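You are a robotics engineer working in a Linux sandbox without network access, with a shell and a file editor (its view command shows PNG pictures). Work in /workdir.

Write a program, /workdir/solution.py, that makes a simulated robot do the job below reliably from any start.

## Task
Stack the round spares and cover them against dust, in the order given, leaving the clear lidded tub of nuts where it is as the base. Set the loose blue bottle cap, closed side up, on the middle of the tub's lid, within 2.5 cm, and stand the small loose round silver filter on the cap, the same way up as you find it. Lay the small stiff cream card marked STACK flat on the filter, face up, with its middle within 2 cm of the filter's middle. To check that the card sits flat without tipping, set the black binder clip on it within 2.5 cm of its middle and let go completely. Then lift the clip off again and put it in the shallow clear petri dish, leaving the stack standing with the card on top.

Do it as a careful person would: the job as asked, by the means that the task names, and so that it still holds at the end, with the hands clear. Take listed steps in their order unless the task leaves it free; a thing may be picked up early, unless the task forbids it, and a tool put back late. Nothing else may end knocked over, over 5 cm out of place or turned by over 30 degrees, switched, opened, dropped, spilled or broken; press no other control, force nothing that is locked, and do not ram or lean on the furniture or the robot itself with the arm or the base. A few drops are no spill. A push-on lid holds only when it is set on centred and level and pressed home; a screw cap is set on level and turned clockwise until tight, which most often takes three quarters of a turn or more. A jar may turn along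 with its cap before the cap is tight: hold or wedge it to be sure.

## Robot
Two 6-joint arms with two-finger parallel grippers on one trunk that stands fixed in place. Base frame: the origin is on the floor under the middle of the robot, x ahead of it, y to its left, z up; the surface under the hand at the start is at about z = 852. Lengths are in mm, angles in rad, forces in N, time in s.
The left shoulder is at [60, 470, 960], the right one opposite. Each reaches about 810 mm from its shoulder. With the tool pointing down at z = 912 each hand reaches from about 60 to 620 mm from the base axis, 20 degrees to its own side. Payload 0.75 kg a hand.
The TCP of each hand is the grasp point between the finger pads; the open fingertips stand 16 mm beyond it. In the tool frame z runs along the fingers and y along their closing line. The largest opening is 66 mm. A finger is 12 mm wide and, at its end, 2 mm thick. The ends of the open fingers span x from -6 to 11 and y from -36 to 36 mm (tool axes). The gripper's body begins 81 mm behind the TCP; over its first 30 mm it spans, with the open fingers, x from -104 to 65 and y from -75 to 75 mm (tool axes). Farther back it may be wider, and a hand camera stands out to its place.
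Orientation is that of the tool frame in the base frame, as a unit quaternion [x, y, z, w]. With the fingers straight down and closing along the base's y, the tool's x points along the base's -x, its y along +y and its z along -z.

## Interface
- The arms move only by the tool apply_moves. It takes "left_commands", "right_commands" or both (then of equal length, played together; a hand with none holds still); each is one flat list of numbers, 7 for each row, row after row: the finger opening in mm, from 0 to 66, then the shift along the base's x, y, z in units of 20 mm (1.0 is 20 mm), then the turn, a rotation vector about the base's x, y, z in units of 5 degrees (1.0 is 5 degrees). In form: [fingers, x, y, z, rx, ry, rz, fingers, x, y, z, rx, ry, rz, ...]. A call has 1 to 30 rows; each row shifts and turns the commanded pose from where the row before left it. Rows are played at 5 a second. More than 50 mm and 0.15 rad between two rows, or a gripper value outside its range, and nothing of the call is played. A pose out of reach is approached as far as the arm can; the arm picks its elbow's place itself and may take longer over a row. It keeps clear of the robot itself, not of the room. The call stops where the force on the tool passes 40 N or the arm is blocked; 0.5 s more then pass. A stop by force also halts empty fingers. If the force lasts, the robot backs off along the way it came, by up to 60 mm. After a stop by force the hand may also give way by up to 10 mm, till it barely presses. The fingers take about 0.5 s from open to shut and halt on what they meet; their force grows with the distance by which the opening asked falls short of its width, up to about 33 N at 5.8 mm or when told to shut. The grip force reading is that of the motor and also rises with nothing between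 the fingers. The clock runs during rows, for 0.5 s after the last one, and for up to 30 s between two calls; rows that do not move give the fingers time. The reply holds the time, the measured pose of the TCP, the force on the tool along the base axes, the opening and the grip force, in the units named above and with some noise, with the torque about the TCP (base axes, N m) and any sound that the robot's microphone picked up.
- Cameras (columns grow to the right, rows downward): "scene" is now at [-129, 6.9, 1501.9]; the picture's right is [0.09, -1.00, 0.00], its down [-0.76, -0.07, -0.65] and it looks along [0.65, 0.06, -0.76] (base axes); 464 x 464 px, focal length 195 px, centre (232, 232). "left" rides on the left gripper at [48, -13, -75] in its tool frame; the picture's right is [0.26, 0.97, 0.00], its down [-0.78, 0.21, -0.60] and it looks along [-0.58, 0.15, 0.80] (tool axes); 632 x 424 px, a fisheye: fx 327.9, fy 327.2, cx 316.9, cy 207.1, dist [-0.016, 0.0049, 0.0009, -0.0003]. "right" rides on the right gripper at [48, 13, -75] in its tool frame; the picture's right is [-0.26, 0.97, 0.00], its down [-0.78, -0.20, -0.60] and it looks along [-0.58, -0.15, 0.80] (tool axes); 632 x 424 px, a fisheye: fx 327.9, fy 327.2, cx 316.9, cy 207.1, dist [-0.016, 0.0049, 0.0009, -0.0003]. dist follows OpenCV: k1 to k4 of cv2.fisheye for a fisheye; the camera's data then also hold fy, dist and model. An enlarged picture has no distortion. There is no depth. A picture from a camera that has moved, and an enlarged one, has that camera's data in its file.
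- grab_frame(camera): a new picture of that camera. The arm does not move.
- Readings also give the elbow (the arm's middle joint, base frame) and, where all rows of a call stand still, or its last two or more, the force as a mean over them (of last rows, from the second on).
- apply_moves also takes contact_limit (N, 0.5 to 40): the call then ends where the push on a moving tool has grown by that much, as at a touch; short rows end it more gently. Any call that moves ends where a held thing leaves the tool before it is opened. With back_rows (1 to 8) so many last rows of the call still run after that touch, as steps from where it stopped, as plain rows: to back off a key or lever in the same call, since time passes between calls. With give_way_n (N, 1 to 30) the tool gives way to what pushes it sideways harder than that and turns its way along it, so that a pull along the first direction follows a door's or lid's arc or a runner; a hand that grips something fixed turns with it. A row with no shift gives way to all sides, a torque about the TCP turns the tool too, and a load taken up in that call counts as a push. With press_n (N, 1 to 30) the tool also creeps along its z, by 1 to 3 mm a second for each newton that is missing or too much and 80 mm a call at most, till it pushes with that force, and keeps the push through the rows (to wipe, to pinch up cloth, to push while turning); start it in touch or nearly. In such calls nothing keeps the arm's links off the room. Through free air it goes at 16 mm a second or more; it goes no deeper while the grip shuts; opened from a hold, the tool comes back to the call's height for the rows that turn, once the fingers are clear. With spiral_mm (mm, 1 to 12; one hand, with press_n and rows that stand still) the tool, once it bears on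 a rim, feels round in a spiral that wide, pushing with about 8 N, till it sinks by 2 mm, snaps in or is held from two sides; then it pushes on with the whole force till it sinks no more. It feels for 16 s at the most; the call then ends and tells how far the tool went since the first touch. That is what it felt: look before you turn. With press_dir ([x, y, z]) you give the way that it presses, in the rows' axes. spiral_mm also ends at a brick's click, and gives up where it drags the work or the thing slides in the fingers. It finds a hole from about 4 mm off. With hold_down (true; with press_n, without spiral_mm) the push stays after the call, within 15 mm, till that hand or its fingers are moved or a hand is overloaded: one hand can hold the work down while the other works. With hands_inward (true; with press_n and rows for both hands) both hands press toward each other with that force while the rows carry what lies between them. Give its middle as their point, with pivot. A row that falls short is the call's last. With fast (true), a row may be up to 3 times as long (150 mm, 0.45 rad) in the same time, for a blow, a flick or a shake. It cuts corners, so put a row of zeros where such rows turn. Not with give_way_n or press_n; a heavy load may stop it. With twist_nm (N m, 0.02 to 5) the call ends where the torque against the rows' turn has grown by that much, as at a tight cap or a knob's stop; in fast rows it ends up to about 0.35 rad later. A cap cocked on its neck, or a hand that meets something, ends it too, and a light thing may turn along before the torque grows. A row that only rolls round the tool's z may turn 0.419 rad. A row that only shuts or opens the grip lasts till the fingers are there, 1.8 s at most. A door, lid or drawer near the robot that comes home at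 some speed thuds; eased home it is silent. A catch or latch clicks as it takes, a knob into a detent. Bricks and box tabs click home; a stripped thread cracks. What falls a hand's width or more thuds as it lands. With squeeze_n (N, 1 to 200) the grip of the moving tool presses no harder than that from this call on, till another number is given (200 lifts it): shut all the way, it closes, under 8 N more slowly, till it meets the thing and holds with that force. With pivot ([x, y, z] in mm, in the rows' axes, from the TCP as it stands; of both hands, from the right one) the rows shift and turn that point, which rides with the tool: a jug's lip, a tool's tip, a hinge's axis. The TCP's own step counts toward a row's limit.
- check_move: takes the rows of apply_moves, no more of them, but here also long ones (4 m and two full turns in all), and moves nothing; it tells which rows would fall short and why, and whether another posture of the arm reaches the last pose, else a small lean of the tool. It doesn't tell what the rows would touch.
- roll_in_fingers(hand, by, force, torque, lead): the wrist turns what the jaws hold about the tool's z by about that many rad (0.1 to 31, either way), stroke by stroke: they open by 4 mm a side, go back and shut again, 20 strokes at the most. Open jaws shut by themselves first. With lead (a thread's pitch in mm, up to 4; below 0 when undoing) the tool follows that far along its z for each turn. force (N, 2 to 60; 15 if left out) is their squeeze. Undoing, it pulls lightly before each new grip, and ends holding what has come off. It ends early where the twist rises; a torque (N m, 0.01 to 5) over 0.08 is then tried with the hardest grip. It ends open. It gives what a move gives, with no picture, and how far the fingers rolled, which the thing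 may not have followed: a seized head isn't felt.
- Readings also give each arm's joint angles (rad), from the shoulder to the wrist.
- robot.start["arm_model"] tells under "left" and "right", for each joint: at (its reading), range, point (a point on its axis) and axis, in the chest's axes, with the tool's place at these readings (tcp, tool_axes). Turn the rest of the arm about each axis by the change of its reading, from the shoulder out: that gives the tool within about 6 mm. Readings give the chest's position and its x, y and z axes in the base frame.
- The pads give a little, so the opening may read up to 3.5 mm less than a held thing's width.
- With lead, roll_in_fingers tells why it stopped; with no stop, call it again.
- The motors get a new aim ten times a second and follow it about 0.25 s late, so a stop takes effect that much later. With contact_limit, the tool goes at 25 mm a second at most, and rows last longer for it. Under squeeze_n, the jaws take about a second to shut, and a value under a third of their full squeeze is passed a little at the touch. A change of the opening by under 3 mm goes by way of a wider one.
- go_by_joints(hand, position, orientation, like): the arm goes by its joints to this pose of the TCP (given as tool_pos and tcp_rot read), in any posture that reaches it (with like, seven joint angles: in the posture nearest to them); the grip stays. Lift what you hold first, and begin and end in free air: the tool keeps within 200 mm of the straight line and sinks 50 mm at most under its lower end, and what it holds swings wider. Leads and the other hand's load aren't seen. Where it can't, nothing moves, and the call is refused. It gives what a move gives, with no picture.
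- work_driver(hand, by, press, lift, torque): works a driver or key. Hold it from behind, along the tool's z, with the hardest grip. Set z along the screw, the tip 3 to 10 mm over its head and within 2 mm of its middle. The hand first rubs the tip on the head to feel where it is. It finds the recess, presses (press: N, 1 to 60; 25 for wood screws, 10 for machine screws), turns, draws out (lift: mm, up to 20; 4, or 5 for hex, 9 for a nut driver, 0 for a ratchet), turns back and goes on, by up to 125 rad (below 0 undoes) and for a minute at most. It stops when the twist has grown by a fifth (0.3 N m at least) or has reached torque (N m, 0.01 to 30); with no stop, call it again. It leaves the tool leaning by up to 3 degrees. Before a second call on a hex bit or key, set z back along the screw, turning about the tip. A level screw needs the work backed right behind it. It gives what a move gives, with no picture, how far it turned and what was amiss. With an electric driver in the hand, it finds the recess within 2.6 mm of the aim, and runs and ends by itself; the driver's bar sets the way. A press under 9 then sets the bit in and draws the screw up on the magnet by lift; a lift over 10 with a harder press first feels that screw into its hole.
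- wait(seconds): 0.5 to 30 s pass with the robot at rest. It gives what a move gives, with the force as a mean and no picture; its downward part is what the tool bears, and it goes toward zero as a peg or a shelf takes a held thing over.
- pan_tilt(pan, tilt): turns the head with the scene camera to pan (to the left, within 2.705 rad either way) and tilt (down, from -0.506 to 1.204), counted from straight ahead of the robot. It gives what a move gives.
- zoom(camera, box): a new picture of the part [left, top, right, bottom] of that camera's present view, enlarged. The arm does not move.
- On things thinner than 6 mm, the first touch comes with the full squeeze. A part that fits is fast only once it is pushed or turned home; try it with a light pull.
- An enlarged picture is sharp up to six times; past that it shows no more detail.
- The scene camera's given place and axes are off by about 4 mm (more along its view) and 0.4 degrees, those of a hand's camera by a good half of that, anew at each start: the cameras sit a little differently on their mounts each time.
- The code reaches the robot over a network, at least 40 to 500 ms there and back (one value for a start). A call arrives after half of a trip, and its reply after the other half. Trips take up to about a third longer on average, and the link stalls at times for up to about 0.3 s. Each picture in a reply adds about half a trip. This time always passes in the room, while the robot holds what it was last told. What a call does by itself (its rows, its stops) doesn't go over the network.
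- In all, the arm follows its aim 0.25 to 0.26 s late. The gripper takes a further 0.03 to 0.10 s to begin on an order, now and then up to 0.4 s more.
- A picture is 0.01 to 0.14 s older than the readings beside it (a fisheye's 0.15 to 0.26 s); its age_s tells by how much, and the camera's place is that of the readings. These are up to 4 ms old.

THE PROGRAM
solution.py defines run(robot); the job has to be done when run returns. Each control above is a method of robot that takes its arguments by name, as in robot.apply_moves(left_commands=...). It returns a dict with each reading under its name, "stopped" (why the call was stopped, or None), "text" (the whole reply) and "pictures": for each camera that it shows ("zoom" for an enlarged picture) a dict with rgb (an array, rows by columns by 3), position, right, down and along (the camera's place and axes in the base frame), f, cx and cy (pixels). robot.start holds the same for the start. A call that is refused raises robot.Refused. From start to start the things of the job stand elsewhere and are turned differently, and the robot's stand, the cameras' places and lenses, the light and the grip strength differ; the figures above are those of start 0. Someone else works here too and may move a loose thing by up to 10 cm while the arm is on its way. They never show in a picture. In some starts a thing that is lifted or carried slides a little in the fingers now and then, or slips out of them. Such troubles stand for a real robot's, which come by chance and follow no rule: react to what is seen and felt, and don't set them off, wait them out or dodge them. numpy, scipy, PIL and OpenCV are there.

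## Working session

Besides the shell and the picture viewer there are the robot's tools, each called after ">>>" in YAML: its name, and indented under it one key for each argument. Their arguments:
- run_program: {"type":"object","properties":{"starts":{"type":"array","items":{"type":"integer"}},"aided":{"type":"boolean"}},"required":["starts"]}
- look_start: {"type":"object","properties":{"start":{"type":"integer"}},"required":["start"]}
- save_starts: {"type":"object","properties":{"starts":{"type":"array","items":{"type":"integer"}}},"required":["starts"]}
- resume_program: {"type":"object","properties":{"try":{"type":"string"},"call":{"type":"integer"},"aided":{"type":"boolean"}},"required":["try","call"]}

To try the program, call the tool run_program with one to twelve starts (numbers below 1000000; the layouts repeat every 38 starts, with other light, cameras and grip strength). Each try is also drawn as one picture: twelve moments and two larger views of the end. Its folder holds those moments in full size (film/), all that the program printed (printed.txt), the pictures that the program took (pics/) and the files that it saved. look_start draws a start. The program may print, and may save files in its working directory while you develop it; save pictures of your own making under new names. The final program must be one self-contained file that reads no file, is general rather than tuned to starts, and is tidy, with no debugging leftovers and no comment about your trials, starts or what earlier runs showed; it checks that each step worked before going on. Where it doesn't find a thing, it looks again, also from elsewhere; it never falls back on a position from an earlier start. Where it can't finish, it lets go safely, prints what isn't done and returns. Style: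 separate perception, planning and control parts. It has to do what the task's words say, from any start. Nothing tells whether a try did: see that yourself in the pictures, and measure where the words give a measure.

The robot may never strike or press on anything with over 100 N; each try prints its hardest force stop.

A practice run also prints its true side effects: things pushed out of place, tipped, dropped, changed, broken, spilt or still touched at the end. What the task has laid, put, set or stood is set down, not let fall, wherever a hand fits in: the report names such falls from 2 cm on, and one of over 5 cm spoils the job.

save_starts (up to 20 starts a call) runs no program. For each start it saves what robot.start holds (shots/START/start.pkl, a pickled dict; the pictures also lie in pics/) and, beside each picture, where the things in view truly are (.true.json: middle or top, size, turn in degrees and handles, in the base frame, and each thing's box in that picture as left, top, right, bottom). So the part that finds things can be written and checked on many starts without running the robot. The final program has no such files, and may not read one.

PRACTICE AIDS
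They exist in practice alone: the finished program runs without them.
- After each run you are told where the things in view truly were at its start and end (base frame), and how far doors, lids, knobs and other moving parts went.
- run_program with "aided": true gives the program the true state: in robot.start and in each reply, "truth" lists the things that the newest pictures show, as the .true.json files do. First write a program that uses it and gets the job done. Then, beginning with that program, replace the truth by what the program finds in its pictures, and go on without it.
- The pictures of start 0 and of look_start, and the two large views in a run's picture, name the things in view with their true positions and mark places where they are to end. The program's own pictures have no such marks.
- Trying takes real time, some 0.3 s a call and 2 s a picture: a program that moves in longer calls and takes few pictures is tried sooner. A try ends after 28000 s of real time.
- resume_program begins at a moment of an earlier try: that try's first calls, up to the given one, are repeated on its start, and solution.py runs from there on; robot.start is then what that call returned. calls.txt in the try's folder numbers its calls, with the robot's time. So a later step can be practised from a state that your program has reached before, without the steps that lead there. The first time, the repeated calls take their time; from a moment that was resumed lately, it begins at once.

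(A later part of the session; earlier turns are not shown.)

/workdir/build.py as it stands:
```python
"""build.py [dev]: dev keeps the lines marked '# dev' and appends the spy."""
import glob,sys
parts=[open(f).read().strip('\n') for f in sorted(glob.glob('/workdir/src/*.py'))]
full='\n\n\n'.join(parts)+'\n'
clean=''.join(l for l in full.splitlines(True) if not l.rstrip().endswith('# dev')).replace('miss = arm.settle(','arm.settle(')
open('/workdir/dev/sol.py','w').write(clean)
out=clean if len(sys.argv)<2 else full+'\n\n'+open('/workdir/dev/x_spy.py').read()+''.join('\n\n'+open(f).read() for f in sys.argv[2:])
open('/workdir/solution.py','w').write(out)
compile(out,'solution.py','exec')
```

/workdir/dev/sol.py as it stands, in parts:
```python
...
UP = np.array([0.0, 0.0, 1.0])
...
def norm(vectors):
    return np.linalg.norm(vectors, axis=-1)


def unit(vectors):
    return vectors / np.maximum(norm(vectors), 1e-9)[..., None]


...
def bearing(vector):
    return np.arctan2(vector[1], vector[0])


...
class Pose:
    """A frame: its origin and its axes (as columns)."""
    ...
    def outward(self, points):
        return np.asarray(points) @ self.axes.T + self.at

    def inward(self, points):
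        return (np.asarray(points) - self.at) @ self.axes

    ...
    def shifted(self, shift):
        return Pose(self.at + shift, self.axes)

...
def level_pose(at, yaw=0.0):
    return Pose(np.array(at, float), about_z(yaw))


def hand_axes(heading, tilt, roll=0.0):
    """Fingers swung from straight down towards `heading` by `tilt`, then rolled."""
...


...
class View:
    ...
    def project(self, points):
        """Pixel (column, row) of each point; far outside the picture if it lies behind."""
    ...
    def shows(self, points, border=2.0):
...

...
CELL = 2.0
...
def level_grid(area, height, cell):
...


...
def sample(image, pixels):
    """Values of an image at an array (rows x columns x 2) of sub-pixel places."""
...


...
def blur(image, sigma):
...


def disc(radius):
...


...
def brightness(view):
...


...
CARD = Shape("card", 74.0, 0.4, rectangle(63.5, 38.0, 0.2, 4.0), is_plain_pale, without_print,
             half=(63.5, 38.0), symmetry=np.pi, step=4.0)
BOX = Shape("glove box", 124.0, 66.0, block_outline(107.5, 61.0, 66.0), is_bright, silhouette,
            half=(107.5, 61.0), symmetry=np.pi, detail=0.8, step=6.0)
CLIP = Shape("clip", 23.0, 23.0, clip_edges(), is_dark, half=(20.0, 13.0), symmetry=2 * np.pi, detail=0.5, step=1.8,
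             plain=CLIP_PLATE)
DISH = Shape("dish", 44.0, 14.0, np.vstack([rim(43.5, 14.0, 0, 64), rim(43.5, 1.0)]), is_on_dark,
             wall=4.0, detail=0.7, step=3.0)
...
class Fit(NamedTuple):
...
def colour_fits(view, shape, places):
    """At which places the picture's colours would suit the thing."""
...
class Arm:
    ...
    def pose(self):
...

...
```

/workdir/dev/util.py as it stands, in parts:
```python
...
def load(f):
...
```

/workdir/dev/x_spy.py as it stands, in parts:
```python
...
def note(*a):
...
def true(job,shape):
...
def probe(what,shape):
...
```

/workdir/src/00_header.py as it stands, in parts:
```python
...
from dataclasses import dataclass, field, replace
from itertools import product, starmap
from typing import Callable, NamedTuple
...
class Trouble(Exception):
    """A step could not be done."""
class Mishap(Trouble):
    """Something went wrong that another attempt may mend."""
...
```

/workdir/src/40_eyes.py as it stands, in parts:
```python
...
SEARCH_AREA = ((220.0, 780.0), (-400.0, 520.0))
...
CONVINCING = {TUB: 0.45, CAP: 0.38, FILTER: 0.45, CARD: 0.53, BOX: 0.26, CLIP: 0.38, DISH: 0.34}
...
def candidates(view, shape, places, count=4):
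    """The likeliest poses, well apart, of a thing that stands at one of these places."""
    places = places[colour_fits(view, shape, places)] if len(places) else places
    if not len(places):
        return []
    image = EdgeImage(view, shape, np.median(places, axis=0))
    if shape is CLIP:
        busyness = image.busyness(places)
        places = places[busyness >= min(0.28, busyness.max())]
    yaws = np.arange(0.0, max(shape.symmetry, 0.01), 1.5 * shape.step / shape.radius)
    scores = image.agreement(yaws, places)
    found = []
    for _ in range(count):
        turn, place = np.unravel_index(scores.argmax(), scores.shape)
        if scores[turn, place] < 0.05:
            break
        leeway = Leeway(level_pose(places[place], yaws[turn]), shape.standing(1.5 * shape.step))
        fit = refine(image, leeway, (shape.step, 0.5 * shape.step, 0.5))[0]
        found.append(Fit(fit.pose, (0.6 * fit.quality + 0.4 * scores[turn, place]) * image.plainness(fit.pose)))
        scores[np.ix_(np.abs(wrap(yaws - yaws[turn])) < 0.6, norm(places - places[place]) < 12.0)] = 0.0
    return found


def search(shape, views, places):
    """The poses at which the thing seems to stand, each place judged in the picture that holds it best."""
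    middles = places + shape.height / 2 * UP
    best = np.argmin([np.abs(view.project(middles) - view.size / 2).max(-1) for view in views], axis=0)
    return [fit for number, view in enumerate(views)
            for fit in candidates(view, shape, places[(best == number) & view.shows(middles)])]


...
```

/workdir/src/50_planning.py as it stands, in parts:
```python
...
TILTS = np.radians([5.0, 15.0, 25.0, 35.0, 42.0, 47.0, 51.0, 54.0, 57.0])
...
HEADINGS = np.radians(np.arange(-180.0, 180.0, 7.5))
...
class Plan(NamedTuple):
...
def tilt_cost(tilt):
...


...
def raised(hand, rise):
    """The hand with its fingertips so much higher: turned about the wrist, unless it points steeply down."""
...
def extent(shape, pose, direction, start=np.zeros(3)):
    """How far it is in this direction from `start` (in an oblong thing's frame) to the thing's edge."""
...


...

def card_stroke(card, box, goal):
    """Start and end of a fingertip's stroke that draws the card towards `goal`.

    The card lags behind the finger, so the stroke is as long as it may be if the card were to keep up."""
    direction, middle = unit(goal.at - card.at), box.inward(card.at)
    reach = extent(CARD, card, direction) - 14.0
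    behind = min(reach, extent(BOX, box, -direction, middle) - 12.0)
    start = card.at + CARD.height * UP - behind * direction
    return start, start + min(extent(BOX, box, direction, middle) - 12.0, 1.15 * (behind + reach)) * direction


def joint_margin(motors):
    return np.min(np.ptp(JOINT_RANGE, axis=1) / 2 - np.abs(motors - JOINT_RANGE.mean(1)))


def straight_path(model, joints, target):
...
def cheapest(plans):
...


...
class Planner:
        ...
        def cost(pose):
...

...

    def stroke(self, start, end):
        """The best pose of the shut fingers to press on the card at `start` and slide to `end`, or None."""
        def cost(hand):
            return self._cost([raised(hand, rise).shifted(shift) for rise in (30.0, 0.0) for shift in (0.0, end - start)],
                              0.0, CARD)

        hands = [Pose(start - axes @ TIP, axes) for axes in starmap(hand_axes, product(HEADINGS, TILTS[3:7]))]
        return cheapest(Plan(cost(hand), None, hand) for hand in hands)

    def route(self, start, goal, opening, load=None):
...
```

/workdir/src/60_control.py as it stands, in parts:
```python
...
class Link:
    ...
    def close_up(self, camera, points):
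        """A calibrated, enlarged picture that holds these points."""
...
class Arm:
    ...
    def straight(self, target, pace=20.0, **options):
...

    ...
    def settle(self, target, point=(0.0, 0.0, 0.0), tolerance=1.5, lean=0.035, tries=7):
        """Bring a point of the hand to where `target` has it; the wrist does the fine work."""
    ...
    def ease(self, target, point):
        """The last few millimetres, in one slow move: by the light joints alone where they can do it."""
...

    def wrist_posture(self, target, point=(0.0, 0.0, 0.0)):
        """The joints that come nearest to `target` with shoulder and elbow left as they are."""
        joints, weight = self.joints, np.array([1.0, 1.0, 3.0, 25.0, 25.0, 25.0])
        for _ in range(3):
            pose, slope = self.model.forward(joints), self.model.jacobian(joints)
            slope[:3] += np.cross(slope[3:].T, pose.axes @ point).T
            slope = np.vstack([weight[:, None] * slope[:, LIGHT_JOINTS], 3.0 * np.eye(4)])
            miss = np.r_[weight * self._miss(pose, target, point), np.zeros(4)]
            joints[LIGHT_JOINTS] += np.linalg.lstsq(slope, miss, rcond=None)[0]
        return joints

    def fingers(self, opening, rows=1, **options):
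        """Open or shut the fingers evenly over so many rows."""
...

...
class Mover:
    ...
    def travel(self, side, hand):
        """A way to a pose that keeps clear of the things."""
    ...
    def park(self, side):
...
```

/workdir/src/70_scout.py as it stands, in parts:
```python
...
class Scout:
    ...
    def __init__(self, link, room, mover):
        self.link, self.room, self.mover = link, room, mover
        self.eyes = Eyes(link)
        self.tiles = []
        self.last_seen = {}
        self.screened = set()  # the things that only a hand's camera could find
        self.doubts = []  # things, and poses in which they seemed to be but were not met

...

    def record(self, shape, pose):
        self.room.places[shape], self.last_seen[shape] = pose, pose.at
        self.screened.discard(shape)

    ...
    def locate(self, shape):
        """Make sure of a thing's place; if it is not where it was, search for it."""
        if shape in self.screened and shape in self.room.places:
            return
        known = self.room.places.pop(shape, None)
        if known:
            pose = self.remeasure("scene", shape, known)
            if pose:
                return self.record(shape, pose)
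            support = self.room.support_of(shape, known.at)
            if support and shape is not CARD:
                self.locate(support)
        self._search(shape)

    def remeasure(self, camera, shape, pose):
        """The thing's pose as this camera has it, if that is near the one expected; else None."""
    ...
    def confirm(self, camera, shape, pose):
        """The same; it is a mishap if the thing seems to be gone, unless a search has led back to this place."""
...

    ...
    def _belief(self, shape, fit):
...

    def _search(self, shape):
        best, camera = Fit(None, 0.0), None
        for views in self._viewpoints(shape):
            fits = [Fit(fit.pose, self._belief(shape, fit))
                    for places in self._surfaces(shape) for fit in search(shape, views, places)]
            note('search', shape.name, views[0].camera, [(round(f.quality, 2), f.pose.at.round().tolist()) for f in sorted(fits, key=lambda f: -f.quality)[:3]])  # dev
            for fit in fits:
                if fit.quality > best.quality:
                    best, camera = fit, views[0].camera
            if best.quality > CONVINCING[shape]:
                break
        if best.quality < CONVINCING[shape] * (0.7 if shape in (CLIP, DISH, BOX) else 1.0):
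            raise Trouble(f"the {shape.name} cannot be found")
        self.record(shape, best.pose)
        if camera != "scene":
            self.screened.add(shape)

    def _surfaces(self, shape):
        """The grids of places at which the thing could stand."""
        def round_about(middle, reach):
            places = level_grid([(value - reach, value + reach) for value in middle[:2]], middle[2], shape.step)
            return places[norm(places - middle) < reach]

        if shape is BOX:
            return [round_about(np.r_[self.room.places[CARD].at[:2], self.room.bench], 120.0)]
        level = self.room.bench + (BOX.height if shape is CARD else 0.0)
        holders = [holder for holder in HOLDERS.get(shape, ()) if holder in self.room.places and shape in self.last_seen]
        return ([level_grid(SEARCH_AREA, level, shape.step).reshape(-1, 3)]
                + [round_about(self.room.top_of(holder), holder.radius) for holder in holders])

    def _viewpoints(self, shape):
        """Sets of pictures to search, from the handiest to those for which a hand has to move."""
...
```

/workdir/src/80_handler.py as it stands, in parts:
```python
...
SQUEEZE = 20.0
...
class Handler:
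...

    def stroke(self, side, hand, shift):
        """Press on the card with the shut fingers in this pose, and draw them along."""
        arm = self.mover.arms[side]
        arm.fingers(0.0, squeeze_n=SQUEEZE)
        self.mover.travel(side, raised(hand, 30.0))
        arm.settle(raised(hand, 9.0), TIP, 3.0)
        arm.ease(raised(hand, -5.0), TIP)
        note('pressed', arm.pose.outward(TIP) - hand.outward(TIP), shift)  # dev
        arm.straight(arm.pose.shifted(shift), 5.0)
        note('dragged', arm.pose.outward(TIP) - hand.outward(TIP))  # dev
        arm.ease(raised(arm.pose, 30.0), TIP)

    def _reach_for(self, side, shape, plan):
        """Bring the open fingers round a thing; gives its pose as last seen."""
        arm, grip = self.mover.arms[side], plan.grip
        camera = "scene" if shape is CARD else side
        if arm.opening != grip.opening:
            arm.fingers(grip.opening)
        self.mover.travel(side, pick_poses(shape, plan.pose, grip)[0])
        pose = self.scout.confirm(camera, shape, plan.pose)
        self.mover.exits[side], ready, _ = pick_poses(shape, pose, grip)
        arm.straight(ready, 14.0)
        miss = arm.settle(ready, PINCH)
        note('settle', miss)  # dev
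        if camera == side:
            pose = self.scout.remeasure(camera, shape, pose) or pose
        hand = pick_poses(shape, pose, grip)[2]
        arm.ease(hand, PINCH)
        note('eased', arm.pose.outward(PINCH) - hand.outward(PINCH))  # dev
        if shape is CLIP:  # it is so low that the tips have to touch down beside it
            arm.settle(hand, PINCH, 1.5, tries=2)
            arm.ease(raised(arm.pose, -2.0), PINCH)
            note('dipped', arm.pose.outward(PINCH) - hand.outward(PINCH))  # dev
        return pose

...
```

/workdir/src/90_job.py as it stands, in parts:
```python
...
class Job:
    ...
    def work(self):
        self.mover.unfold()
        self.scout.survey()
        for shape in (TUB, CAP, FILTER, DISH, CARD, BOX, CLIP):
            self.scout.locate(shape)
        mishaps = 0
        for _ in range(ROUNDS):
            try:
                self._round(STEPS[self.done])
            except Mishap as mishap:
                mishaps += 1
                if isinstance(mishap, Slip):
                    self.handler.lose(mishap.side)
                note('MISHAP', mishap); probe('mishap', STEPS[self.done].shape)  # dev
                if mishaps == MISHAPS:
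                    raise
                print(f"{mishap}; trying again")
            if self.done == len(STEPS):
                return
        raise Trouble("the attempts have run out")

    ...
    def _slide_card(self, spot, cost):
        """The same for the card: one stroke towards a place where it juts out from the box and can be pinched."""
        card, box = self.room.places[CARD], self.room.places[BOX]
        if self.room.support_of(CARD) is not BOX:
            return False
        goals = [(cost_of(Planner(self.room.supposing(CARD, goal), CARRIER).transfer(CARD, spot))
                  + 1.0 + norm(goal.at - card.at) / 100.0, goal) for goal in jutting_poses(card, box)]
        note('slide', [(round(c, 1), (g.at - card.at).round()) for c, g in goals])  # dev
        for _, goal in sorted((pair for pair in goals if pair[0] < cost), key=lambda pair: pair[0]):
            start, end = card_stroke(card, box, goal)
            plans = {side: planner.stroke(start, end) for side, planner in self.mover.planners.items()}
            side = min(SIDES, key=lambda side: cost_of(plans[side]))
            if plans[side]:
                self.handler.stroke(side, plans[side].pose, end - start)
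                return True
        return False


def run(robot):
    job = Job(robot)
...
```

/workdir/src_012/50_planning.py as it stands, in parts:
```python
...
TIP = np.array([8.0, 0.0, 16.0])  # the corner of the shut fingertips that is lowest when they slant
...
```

View /workdir/view/a.png

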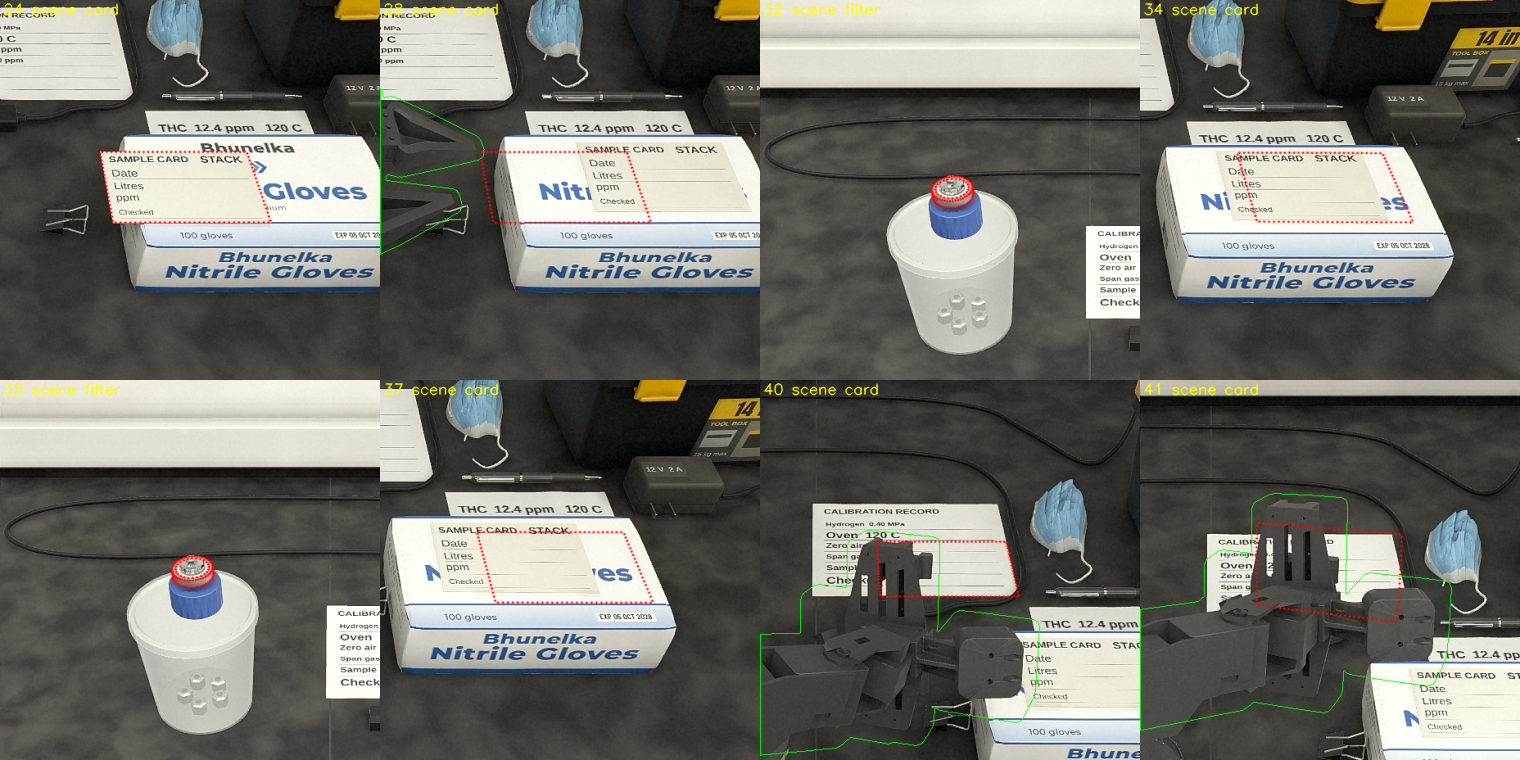

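```bash
cd /workdir && for r in 017 018 019; do grep -v "force" runs/${r}_start5/log.txt | cut -c1-230 | tail -14; echo; done; sed -n 60,201p src/20_calibration.py | grep -n "def \|class "; grep -n "def peak_offset" -A4 src/*.py
```

```text
[9 t247 v-1] pressed [ 1.89 -1.9   4.3 ] [4.1, -0.2, 5.1]
[13 t250 v-1] pushed [ 2.74 21.13  4.47] card [ 0. 17.  0.] 0.00 box [-1.  6.  0.] [-9.0, -12.3, 7.0]
[16 t252 v-1] pushed [ 1.68 47.39  4.54] card [ 0. 23.  0.] 0.00 box [-1.  6.  0.] [-6.2, -11.3, 3.8]
[24 t275 v-1] pressed [1.95 1.64 4.26] [3.9, 0.2, 2.8]
[28 t277 v-1] pushed [ 2.91 20.65  4.38] card [ 1. 20.  0.] 0.00 box [1. 4. 0.] [-6.9, -10.1, 5.5]
[31 t280 v-1] pushed [ 4.01 40.8   4.13] card [ 2. 40.  0.] 0.00 box [2. 9. 0.] [-7.9, -10.4, 5.5]
[33 t290 v-1] cpu 1.40

[13 t252 v-1] pressed right 90 2.00 [ 4.77 -2.2   5.02] [8.23 6.78 5.47 5.02]
[16 t255 v-1]    pushed [ 4.67 21.13  5.95] card [ 0. 12.  0.] 0.00 box [0. 1. 0.]
[19 t258 v-1]    pushed [ 5.12 46.75  5.57] card [ 0. 12.  0.] 0.00 box [0. 1. 0.]
[22 t261 v-1]    pushed [ 4.87 72.24  5.05] card [ 1. 14.  0.] 0.00 box [0. 1. 0.]
[35 t296 v-1] pressed right 90 2.00 [3.41 2.41 4.91] [9.53 7.99 5.67 4.8  4.91]
[38 t297 v-1]    pushed [2.94 2.82 4.68] card [0. 0. 0.] 0.00 box [0. 0. 0.]
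[43 t310 v-1] cpu 1.87

[14 t259 v-1] tilt 42 extra 0 pace 1.50 at [6.8  0.66 4.96] went [ 1.83 42.53 -0.55] card [ 0. 41.  0.] 2.00 box [1. 3. 0.] rel 21.00
[30 t295 v-1] tilt 42 extra 2 pace 1.50 at [0.38 3.23 2.8 ] went [ -1.45 -40.33   0.9 ] card [  1. -25.   0.] 0.00 box [ 0. -3.  0.] rel -6.00
[43 t323 v-1] tilt 42 extra 2 pace 3 at [7.66 1.91 7.14] went [-1.93 44.31 -2.12] card [1. 3. 0.] 0.00 box [0. 0. 0.] rel -1.00
[57 t350 v-1] tilt 42 extra 2 pace 6 at [ 3.97 -0.25  4.56] went [ 0.91 41.65 -0.2 ] card [ 0. 38.  0.] 1.00 box [ 2. 11.  0.] rel 37.00
[75 t386 v-1] tilt 42 extra 4 pace 2 at [0.75 3.35 2.93] went [ -2.43 -42.44   0.69] card [  2. -27.   0.] 0.00 box [ 0. -2.  0.] rel 0.00
[90 t423 v-1] tilt 42 extra 1 pace 1 at [5.38 0.02 4.84] went [-1.26 40.91 -0.89] card [-2. 38.  0.] 0.00 box [1. 3. 0.] rel 40.00
[114 t471 v-1] tilt 35 extra 2 pace 2 at [-24.45   4.81 -20.45] went [ -0.27 -45.25  -1.04] card [  3. -41.   0.] 5.00 box [  7. -45.   0.] rel -3.00
[128 t499 v-1] tilt 50 extra 2 pace 2 at [3.49 3.48 4.53] went [ 0.04 46.37 -0.03] card [-5. 46.  0.] -2.00 box [0. 1. 0.] rel 88.00
[151 t549 v-1] tilt 42 extra 0 pace 1.00 at [-27.8   -0.54 -23.08] went [ -2.29 -46.45  -0.81] card [ 20. -28.   0.] 19.00 box [ 0. -1.  0.] rel 59.00
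[175 t598 v-1] tilt 42 extra 2 pace 1.50 at [-27.48  -3.53 -19.6 ] went [ -1.86 -41.43   1.32] card [  1. -28.   0.] 1.00 box [  4. -26.   0.] rel 27.00
[177 t608 v-1] cpu 5.20

3:def bench_map(tiles):
13:def peak_offset(before, peak, after):
17:def match_patterns(pattern, valid, reference, reach, half=9):
43:class Calibration:
50:    def __init__(self, mounts):
58:    def set_map(self, tiles):
63:    def bench(self):
66:    def offsets(self, side):
69:    def kinematics(self, side):
72:    def hand(self, view):
75:    def corrected(self, view):
79:    def learn(self, view, reaches):
92:    def bare_spots(self):
97:    def misfit(self, side):
102:    def _camera(self, camera, motors, errors):
109:    def _spots(self, scene_rays, errors):
113:    def _sight(self, view, reach):
115:        def scene_rays(cells):
129:    def _miss(self, view, errors):
134:    def _solve(self):
135:        def misses(scaled):
src/20_calibration.py:72:def peak_offset(before, peak, after):
src/20_calibration.py-73-    return 0.5 * (before - after) / np.minimum(before - 2 * peak + after, -1e-9)
src/20_calibration.py-74-
src/20_calibration.py-75-
src/20_calibration.py-76-def match_patterns(pattern, valid, reference, reach, half=9):
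```

```bash
cd /workdir && python3 - <<'E'
import re
def sub(f,a,b):
    s=open(f).read(); assert s.count(a)==1,(f,a,s.count(a)); open(f,'w').write(s.replace(a,b))
f='src/40_eyes.py'
sub(f,'''def search(shape, views, places):
    """The poses at which the thing seems to stand, each place judged in the picture that holds it best."""
    middles = places + shape.height / 2 * UP
    best = np.argmin([np.abs(view.project(middles) - view.size / 2).max(-1) for view in views], axis=0)
    return [fit for number, view in enumerate(views)
            for fit in candidates(view, shape, places[(best == number) & view.shows(middles)])]
''','''class Print:
    """What is printed on a flat thing, as seen from straight above.  It shows also where the edges are faint."""

    def __init__(self, view, shape, pose):
        self.grid = level_grid([(3.0 - half, half - 2.0) for half in shape.half], 0.0, CELL)
        self.ink = sample(self._ink(view, pose.at), view.project(pose.outward(self.grid)))

    def candidates(self, view, shape, places):
        """The pose about these places in which the picture is most like the print."""
        middle = places.mean(0)
        reach = norm(places - middle).max() + shape.radius + 5.0
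        grid, ink = level_grid([(-reach, reach)] * 2, 0.0, CELL), self._ink(view, middle)
        fits = []
        for yaw in np.radians(np.arange(0.0, 360.0, 2.5)):
            frame = level_pose(middle, yaw)
            scores = cv2.matchTemplate(sample(ink, view.project(frame.outward(grid))), self.ink, cv2.TM_CCOEFF_NORMED)
            cell = np.unravel_index(scores.argmax(), scores.shape)
            fits.append(Fit(frame @ Pose(grid[cell] - self.grid[0, 0]), scores[cell]))
        return [max(fits, key=lambda fit: fit.quality)]

    @staticmethod
    def _ink(view, place):
        scale = view.focal[0] / norm(place - view.pose.at)
        return blur(cv2.morphologyEx(brightness(view), cv2.MORPH_BLACKHAT, disc(1.5 * scale)), 0.9 * scale)


def search(shape, views, places, matcher=candidates):
    """The poses at which the thing seems to stand, each place judged in the picture that holds it best."""
    middles = places + shape.height / 2 * UP
    best = np.argmin([np.abs(view.project(middles) - view.size / 2).max(-1) for view in views], axis=0)
    fits = []
    for number, view in enumerate(views):
        chosen = places[(best == number) & view.shows(middles)]
        chosen = chosen[colour_fits(view, shape, chosen)] if len(chosen) else chosen
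        fits += matcher(view, shape, chosen) if len(chosen) else []
    return fits
''')
sub(f,'''    places = places[colour_fits(view, shape, places)] if len(places) else places
    if not len(places):
        return []
''','')
E
python3 build.py && cat > dev/t35.py <<'E'
from t9 import *
import json
runs=sorted(glob.glob('../runs/016_start*'))
def first(run):
    d=load(run+'/views.pkl'); 
    for l in d['looks']:
        if l['shape']=='card' and l['view'].camera=='scene': return d,l
d,l=first('../runs/016_start5'); P=Print(l['view'],CARD,l['pose'])
G=level_grid(SEARCH_AREA,918.,4.).reshape(-1,3)
for i in (24,28,34,37,40,41):
    v=d['looks'][i]['view']; t=time.time()
    t0=d['looks'][i]['truth']['sample card']
    print(i,[(round(f.quality,2),f.pose.at.round(1),round(np.degrees(f.pose.yaw),1)) for f in search(CARD,[v],G,P.candidates)],t0.get('centre') or t0['top'],t0['yaw'],round(time.time()-t,1))
for run in runs:
    e,l=first(run); P=Print(l['view'],CARD,l['pose']); t=time.time()
    F=sorted(search(CARD,e['survey'],G,P.candidates),key=lambda f:-f.quality)
    print(run[-7:],l['pose'].at.round(),[(round(float(f.quality),2),f.pose.at.round().tolist()[:2]) for f in F[:4]],round(time.time()-t,1))
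cv2.imwrite('../view/a.png',cv2.resize(P.ink*255/P.ink.max(),None,fx=8,fy=8))
E
cd dev && python3 t35.py; grep -l "lost what" ../runs/*/log.txt; grep -h "lost what" -B3 -A2 ../runs/01[2-6]*/log.txt | cut -c1-200
```

```text
24 [(np.float32(0.96), array([ 369.9, -207.1,  918. ]), np.float64(90.0))] [370.0, -205.0, 918.0] -90.0 0.8
28 [(np.float32(0.94), array([ 382.3, -293.8,  918. ]), np.float64(90.0))] [381.0, -290.0, 918.0] -90.0 0.7
34 [(np.float32(0.9), array([ 384.9, -275. ,  918. ]), np.float64(90.0))] [383.0, -271.0, 918.0] -90.0 0.4
37 [(np.float32(0.92), array([ 382.5, -234.2,  918. ]), np.float64(90.0))] [382.0, -232.0, 918.0] -91.0 0.7
40 [(np.float32(0.94), array([ 382.5, -235. ,  918. ]), np.float64(90.0))] [382.0, -232.0, 918.0] -91.0 1.1
41 [(np.float32(0.83), array([ 383.1, -234.5,  918. ]), np.float64(90.0))] [382.0, -232.0, 918.0] -91.0 0.7
start11 [ 468. -157.  917.] [(0.95, [467.0, -157.0]), (0.92, [467.0, -158.0]), (0.68, [631.0, 623.0]), (0.67, [112.0, -405.0])] 3.4
start13 [ 370. -203.  918.] [(0.95, [369.0, -203.0]), (0.95, [370.0, -203.0]), (0.79, [369.0, -202.0]), (0.66, [776.0, 70.0])] 2.4
start14 [ 368. -203.  918.] [(0.97, [368.0, -203.0]), (0.96, [368.0, -202.0]), (0.67, [663.0, -23.0]), (0.66, [771.0, 78.0])] 1.8
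start16 [ 369. -203.  918.] [(0.96, [369.0, -203.0]), (0.95, [369.0, -204.0]), (0.8, [369.0, -202.0]), (0.68, [623.0, -55.0])] 2.3
start17 [ 420. -255.  917.] [(0.96, [419.0, -255.0]), (0.91, [419.0, -256.0]), (0.86, [419.0, -254.0]), (0.68, [710.0, -78.0])] 3.7
_start2 [ 419. -203.  917.] [(0.95, [418.0, -203.0]), (0.94, [419.0, -203.0]), (0.84, [419.0, -204.0]), (0.68, [418.0, -203.0])] 3.3
start21 [ 422. -207.  918.] [(0.92, [421.0, -206.0]), (0.91, [423.0, -207.0]), (0.85, [421.0, -207.0]), (0.69, [145.0, 108.0])] 3.0
start27 [ 420. -205.  918.] [(0.93, [420.0, -205.0]), (0.93, [421.0, -205.0]), (0.87, [420.0, -206.0]), (0.69, [146.0, 250.0])] 3.5
_start4 [ 476. -160.  918.] [(0.97, [476.0, -161.0]), (0.93, [476.0, -160.0]), (0.68, [762.0, 98.0]), (0.67, [332.0, -175.0])] 3.2
_start5 [ 370. -208.  918.] [(0.94, [370.0, -207.0]), (0.92, [371.0, -209.0]), (0.69, [667.0, -33.0]), (0.67, [667.0, 64.0])] 2.0
_start7 [ 469. -257.  918.] [(0.96, [469.0, -257.0]), (0.8, [469.0, -259.0]), (0.68, [752.0, 106.0]), (0.67, [757.0, -15.0])] 3.3
_start8 [ 424. -258.  918.] [(0.94, [423.0, -258.0]), (0.93, [423.0, -258.0]), (0.7, [423.0, -257.0]), (0.67, [712.0, 5.0])] 3.2
../runs/016_start2/log.txt
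../runs/016_start5/log.txt
[197 t409 v62] dipped [-2.61  2.54 -0.11]
[198 t410 v62] width 25.60
[200 t415 v62] force left [-3.8, 5.8, -4.8] q3 1.46
[200 t415 v62] MISHAP the left hand has lost what it held
[201 t415 v63] TRUE mishap ('clip', ([437.0, 48.0, 1029.0], -138.0, 0, [1022.0, 1035.0])) ('card', ([436.0, 45.0, 1023.0], -65.0, 0, [1022.0, 1023.0]))
[203 t420 v63] search clip scene [(np.float64(0.28), [236.0, -6.0, 851.0]), (np.float64(0.28), [417.0, 97.0, 1022.0]), (np.float64(0.27), [236.0, -6.0, 851.0])]
--
[167 t338 v42] place card 0.95
[169 t344 v43] close cap 0.46 [-2.17 -0.41  0.73] 0.00
[170 t344 v44] held card 0.14 [-0.34  0.35 -0.24] [ 0.34  1.09 -0.15] 0.00
[170 t344 v44] MISHAP the left hand has lost what it held
[171 t344 v45] TRUE mishap ('card', ([382.0, -232.0, 918.0], -91.0, 0, [918.0, 918.0])) ('filter', ([540.0, 128.0, 1011.0], 3.0, 0, [1000.0, 1022.0]))
[173 t352 v45] search card scene [(np.float64(0.45), [535.0, -33.0, 918.0]), (np.float64(0.41), [542.0, -33.0, 918.0]), (np.float64(0.36), [543.0, -33.0, 918.0])][ WARN:0@41.614] global loadsave.cpp:1063 imwrite_ Unsupported depth image for selected encoder is fallbacked to CV_8U.
```

```bash
cd /workdir && python3 - <<'E'
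def sub(f,a,b):
    s=open(f).read(); assert s.count(a)==1,(f,a,s.count(a)); open(f,'w').write(s.replace(a,b))
f='src/40_eyes.py'
sub(f,"self.ink = sample(self._ink(view, pose.at), view.project(pose.outward(self.grid)))","self.words = self._words(self._ink(view, pose.at), view.project(pose.outward(self.grid)))")
sub(f,"            scores = cv2.matchTemplate(sample(ink, view.project(frame.outward(grid))), self.ink, cv2.TM_CCOEFF_NORMED)\n",
"            words = self._words(ink, view.project(frame.outward(grid)))\n            scores = cv2.matchTemplate(words, self.words, cv2.TM_CCOEFF_NORMED)\n")
sub(f,'''disc(1.5 * scale)), 0.9 * scale)
''','''disc(1.5 * scale)), 0.9 * scale)

    @staticmethod
    def _words(ink, pixels):
        """The ink laid flat, without the long lines that any sheet or ledge has."""
        flat = sample(ink, pixels)
        return flat - cv2.blur(flat, (1, 25), borderType=cv2.BORDER_REPLICATE)
''')
E
python3 build.py; cd dev; sed -i 's/P.ink\*255\/P.ink.max()/128+P.words*128\/P.words.max()/' t35.py; python3 t35.py
```

```text
24 [(np.float32(0.89), array([ 369.9, -207.1,  918. ]), np.float64(90.0))] [370.0, -205.0, 918.0] -90.0 0.7
28 [(np.float32(0.87), array([ 382.3, -293.8,  918. ]), np.float64(90.0))] [381.0, -290.0, 918.0] -90.0 0.7
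34 [(np.float32(0.86), array([ 384.9, -275. ,  918. ]), np.float64(90.0))] [383.0, -271.0, 918.0] -90.0 0.4
37 [(np.float32(0.81), array([ 382.5, -234.2,  918. ]), np.float64(90.0))] [382.0, -232.0, 918.0] -91.0 0.6
40 [(np.float32(0.89), array([ 382.5, -235. ,  918. ]), np.float64(90.0))] [382.0, -232.0, 918.0] -91.0 0.9
41 [(np.float32(0.76), array([ 383.1, -234.5,  918. ]), np.float64(90.0))] [382.0, -232.0, 918.0] -91.0 0.6
start11 [ 468. -157.  917.] [(0.93, [467.0, -157.0]), (0.81, [468.0, -158.0]), (0.37, [166.0, -298.0]), (0.36, [313.0, 134.0])] 3.4
start13 [ 370. -203.  918.] [(1.0, [295.0, -298.0]), (0.93, [369.0, -203.0]), (0.91, [370.0, -203.0]), (0.29, [407.0, -266.0])] 2.6
start14 [ 368. -203.  918.] [(0.93, [368.0, -203.0]), (0.9, [368.0, -202.0]), (0.3, [501.0, -118.0]), (0.3, [463.0, -301.0])] 2.1
start16 [ 369. -203.  918.] [(0.9, [369.0, -203.0]), (0.89, [369.0, -204.0]), (0.61, [369.0, -202.0]), (0.38, [673.0, 619.0])] 2.5
start17 [ 420. -255.  917.] [(1.0, [91.0, 550.0]), (1.0, [53.0, -290.0]), (0.77, [419.0, -256.0]), (0.7, [419.0, -254.0])] 4.1
_start2 [ 419. -203.  917.] [(1.0, [65.0, -522.0]), (0.92, [418.0, -203.0]), (0.89, [419.0, -203.0]), (0.63, [419.0, -204.0])] 3.7
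start21 [ 422. -207.  918.] [(1.0, [57.0, 470.0]), (1.0, [68.0, -487.0]), (0.91, [421.0, -206.0]), (0.9, [423.0, -207.0])] 3.3
start27 [ 420. -205.  918.] [(1.0, [79.0, -520.0]), (0.89, [420.0, -205.0]), (0.85, [421.0, -205.0]), (0.72, [420.0, -206.0])] 3.9
_start4 [ 476. -160.  918.] [(1.0, [82.0, -486.0]), (0.94, [476.0, -161.0]), (0.9, [476.0, -160.0]), (0.32, [318.0, -62.0])] 3.4
_start5 [ 370. -208.  918.] [(0.87, [370.0, -207.0]), (0.8, [371.0, -209.0]), (0.35, [667.0, -33.0]), (0.32, [728.0, 580.0])] 1.9
_start7 [ 469. -257.  918.] [(1.0, [74.0, -255.0]), (1.0, [53.0, -476.0]), (0.91, [469.0, -257.0]), (0.76, [121.0, 510.0])] 3.6
_start8 [ 424. -258.  918.] [(1.0, [117.0, -511.0]), (0.91, [423.0, -258.0]), (0.88, [423.0, -258.0]), (0.85, [73.0, 477.0])] 3.7[ WARN:0@43.350] global loadsave.cpp:1063 imwrite_ Unsupported depth image for selected encoder is fallbacked to CV_8U.
```

```bash
cd /workdir && python3 - <<'E'
def sub(f,a,b):
    s=open(f).read(); assert s.count(a)==1,(f,a,s.count(a)); open(f,'w').write(s.replace(a,b))
f='src/40_eyes.py'
sub(f,'''            words = self._words(ink, view.project(frame.outward(grid)))
            scores = cv2.matchTemplate(words, self.words, cv2.TM_CCOEFF_NORMED)
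''','''            scores = self._likeness(self._words(ink, view.project(frame.outward(grid))))
''')
sub(f,'''    @staticmethod
    def _ink(''','''    def _likeness(self, words):
        """The normalised correlation at each shift, damped where the picture is nearly blank."""
        own = np.sum(self.words ** 2)
        energy = cv2.matchTemplate(words ** 2, np.ones_like(self.words), cv2.TM_CCORR)
        return cv2.matchTemplate(words, self.words, cv2.TM_CCORR) / np.sqrt(own * np.maximum(energy, 0.2 * own))

    @staticmethod
    def _ink(''')
E
python3 build.py; cd dev; python3 t35.py 2>&1 | cut -c1-170
```

```text
[ WARN:0@46.588] global loadsave.cpp:1063 imwrite_ Unsupported depth image for selected encoder is fallbacked to CV_8U.
24 [(np.float32(0.89), array([ 369.9, -207.1,  918. ]), np.float64(90.0))] [370.0, -205.0, 918.0] -90.0 0.7
28 [(np.float32(0.87), array([ 382.3, -293.8,  918. ]), np.float64(90.0))] [381.0, -290.0, 918.0] -90.0 0.7
34 [(np.float32(0.86), array([ 384.9, -275. ,  918. ]), np.float64(90.0))] [383.0, -271.0, 918.0] -90.0 0.4
37 [(np.float32(0.81), array([ 382.5, -234.2,  918. ]), np.float64(90.0))] [382.0, -232.0, 918.0] -91.0 0.6
40 [(np.float32(0.89), array([ 382.5, -235. ,  918. ]), np.float64(90.0))] [382.0, -232.0, 918.0] -91.0 1.1
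41 [(np.float32(0.76), array([ 383.1, -234.5,  918. ]), np.float64(90.0))] [382.0, -232.0, 918.0] -91.0 0.7
start11 [ 468. -157.  917.] [(0.93, [467.0, -157.0]), (0.81, [468.0, -158.0]), (0.35, [891.0, 497.0]), (0.32, [640.0, 75.0])] 3.7
start13 [ 370. -203.  918.] [(0.93, [369.0, -203.0]), (0.91, [370.0, -203.0]), (0.65, [369.0, -202.0]), (0.3, [525.0, -404.0])] 2.7
start14 [ 368. -203.  918.] [(0.92, [368.0, -203.0]), (0.89, [368.0, -202.0]), (0.3, [501.0, -118.0]), (0.3, [463.0, -301.0])] 2.3
start16 [ 369. -203.  918.] [(0.9, [369.0, -203.0]), (0.89, [369.0, -204.0]), (0.61, [369.0, -202.0]), (0.39, [673.0, 619.0])] 2.7
start17 [ 420. -255.  917.] [(0.92, [419.0, -255.0]), (0.77, [419.0, -256.0]), (0.69, [419.0, -254.0]), (0.35, [529.0, 619.0])] 4.5
_start2 [ 419. -203.  917.] [(0.92, [418.0, -203.0]), (0.89, [419.0, -203.0]), (0.63, [419.0, -204.0]), (0.35, [397.0, -27.0])] 3.8
start21 [ 422. -207.  918.] [(0.91, [421.0, -206.0]), (0.9, [423.0, -207.0]), (0.7, [421.0, -207.0]), (0.47, [420.0, -208.0])] 3.6
start27 [ 420. -205.  918.] [(0.89, [420.0, -205.0]), (0.85, [421.0, -205.0]), (0.73, [420.0, -206.0]), (0.45, [423.0, -205.0])] 4.3
_start4 [ 476. -160.  918.] [(0.93, [476.0, -161.0]), (0.9, [476.0, -160.0]), (0.37, [351.0, -192.0]), (0.31, [820.0, 149.0])] 3.6
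_start5 [ 370. -208.  918.] [(0.87, [370.0, -207.0]), (0.8, [371.0, -209.0]), (0.34, [401.0, -117.0]), (0.32, [728.0, 580.0])] 2.1
_start7 [ 469. -257.  918.] [(0.9, [469.0, -257.0]), (0.69, [469.0, -259.0]), (0.5, [469.0, -259.0]), (0.36, [240.0, 97.0])] 3.8
_start8 [ 424. -258.  918.] [(0.91, [423.0, -258.0]), (0.87, [423.0, -258.0]), (0.59, [423.0, -257.0]), (0.34, [547.0, -263.0])] 4.1
```

```bash
cd /workdir && python3 - <<'E'
def sub(f,a,b):
    s=open(f).read(); assert s.count(a)==1,(f,a,s.count(a)); open(f,'w').write(s.replace(a,b))
f='src/70_scout.py'
sub(f,'''        self.tiles = []
''','''        self.tiles = []
        self.matchers = {}  # for the things that are better known by their print than by their edges
''')
sub(f,'''    def record(self, shape, pose):''','''    def learn_print(self, shape):
        pose = self.room.places[shape]
        self.matchers[shape] = Print(self.eyes.close_up("scene", shape, pose), shape, pose).candidates

    def record(self, shape, pose):''')
sub(f,'''        self._search(shape)

    def remeasure''','''        self.find(shape)

    def find(self, shape):
        """Search for a thing wherever it could be, from one viewpoint after another."""
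        self.room.places.pop(shape, None)
        best, camera, matcher = Fit(None, 0.0), None, self.matchers.get(shape, candidates)
        for views in self._viewpoints(shape):
            fits = [Fit(fit.pose, self._belief(shape, fit))
                    for places in self._surfaces(shape) for fit in search(shape, views, places, matcher)]
            note('search', shape.name, views[0].camera, [(round(float(f.quality), 2), f.pose.at.round().tolist()) for f in sorted(fits, key=lambda f: -f.quality)[:3]])  # dev
            for fit in fits:
                if fit.quality > best.quality:
                    best, camera = fit, views[0].camera
            if best.quality > CONVINCING[shape]:
                break
        if best.quality < CONVINCING[shape] * (0.7 if shape in (CLIP, DISH, BOX) else 1.0):
            raise Trouble(f"the {shape.name} cannot be found")
        self.record(shape, best.pose)
        if camera != "scene":
            self.screened.add(shape)

    def remeasure''')
s=open(f).read(); a=s.index('    def _search(self'); b=s.index('    def _surfaces'); open(f,'w').write(s[:a]+s[b:])
f='src/40_eyes.py'
sub(f,"def search(shape, views, places, matcher=candidates):","def search(shape, views, places, matcher):")
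f='src/50_planning.py'
s=open(f).read(); a=s.index('def card_stroke'); b=s.index('def joint_margin')
s=s[:a]+'''def card_stroke(card, box, goal):
    """Start and end of a fingertip's stroke that takes the card towards `goal`.

    It starts on the box and pushes the card's rear edge; where there is no room for that, it draws on the card."""
    direction, middle = unit(goal.at - card.at), box.inward(card.at)
    reach, room = extent(CARD, card, direction), extent(BOX, box, -direction, middle) - 12.0
    if room < reach + 7.0:
        start = card.at - min(room, reach - 8.0) * direction
        return start, start + min(90.0, room + reach - 12.0) * direction
    behind = min(room, reach + 13.0)
    start = card.at - behind * direction
    return start, start + (behind - reach - 2.0 + min(norm(goal.at - card.at), 50.0)) * direction


'''+s[b:]
open(f,'w').write(s)
sub(f,'''        """The best pose of the shut fingers to press on the card at `start` and slide to `end`, or None."""''',
'''        """The best pose of the shut fingers to touch down at `start` and slide sideways to `end`, or None."""''')
sub(f,'''        hands = [Pose(start - axes @ TIP, axes) for axes in starmap(hand_axes, product(HEADINGS, TILTS[3:7]))]
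        return cheapest(Plan(cost(hand), None, hand) for hand in hands)
''','''        plans = []
        for side, swerve, tilt in product((-0.5, 0.5), np.linspace(-0.5, 0.5, 9), TILTS[3:7]):
            axes = hand_axes(bearing(end - start) + side * np.pi + swerve, tilt)
            hand = Pose(start - axes @ TIP, axes)
            plans.append(Plan(cost(hand) + tilt_cost(tilt) + 6.0 * swerve ** 2, None, hand))
        return cheapest(plans)
''')
sub('src/00_header.py','product, starmap','product')
f='src/60_control.py'
sub(f,'''    def wrist_posture(self''','''    def touch_down(self, point, lowest):
        """Lower a point of the hand in small steps; tells if something held it up above the height `lowest`."""
        heights = [self.pose.outward(point)[2]]
        while heights[-1] > lowest:
            self.ease(raised(self.pose, -2.0), point)
            heights.append(self.pose.outward(point)[2])
            if len(heights) > 2 and heights[-3] - heights[-1] < 1.3:
                return True
        return False

    def wrist_posture(self''')
f='src/80_handler.py'
s=open(f).read(); a=s.index('    def stroke('); b=s.index('    def _reach_for')
s=s[:a]+'''    def stroke(self, side, hand, shift):
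        """Touch down with the shut fingers in this pose, and slide them along, slowly enough for the box to stay."""
        arm = self.mover.arms[side]
        arm.fingers(0.0, squeeze_n=SQUEEZE)
        self.mover.travel(side, raised(hand, 30.0))
        self.scout.confirm("scene", CARD, self.room.places[CARD])
        arm.settle(raised(hand, 11.0), TIP, 2.5)
        self.mover.exits[side] = raised(hand, 30.0)
        if not arm.touch_down(TIP, hand.outward(TIP)[2] - 8.0):
            raise Mishap("the fingers did not meet the top of the box")
        note('pressed', side, arm.pose.outward(TIP) - hand.outward(TIP), shift)  # dev
        arm.straight(arm.pose.shifted(shift), 1.5)
        note('dragged', arm.pose.outward(TIP) - hand.outward(TIP))  # dev
        self.mover.exits[side] = raised(arm.pose, 30.0)

'''+s[b:]
open(f,'w').write(s)
f='src/90_job.py'
sub(f,'''            self.scout.locate(shape)
        mishaps''','''            self.scout.locate(shape)
        self.scout.learn_print(CARD)
        mishaps''')
sub(f,'''plans[side].pose, end - start)
''','''plans[side].pose, end - start)
                self.mover.park(side)
                self.scout.find(CARD)
                self.scout.find(BOX)
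                probe('slid', CARD); note(true(self, BOX))  # dev
''')
E
grep -n "search(" dev/t31.py dev/t15.py dev/t33.py | head; python3 build.py dev
```

```text
(no output)
```

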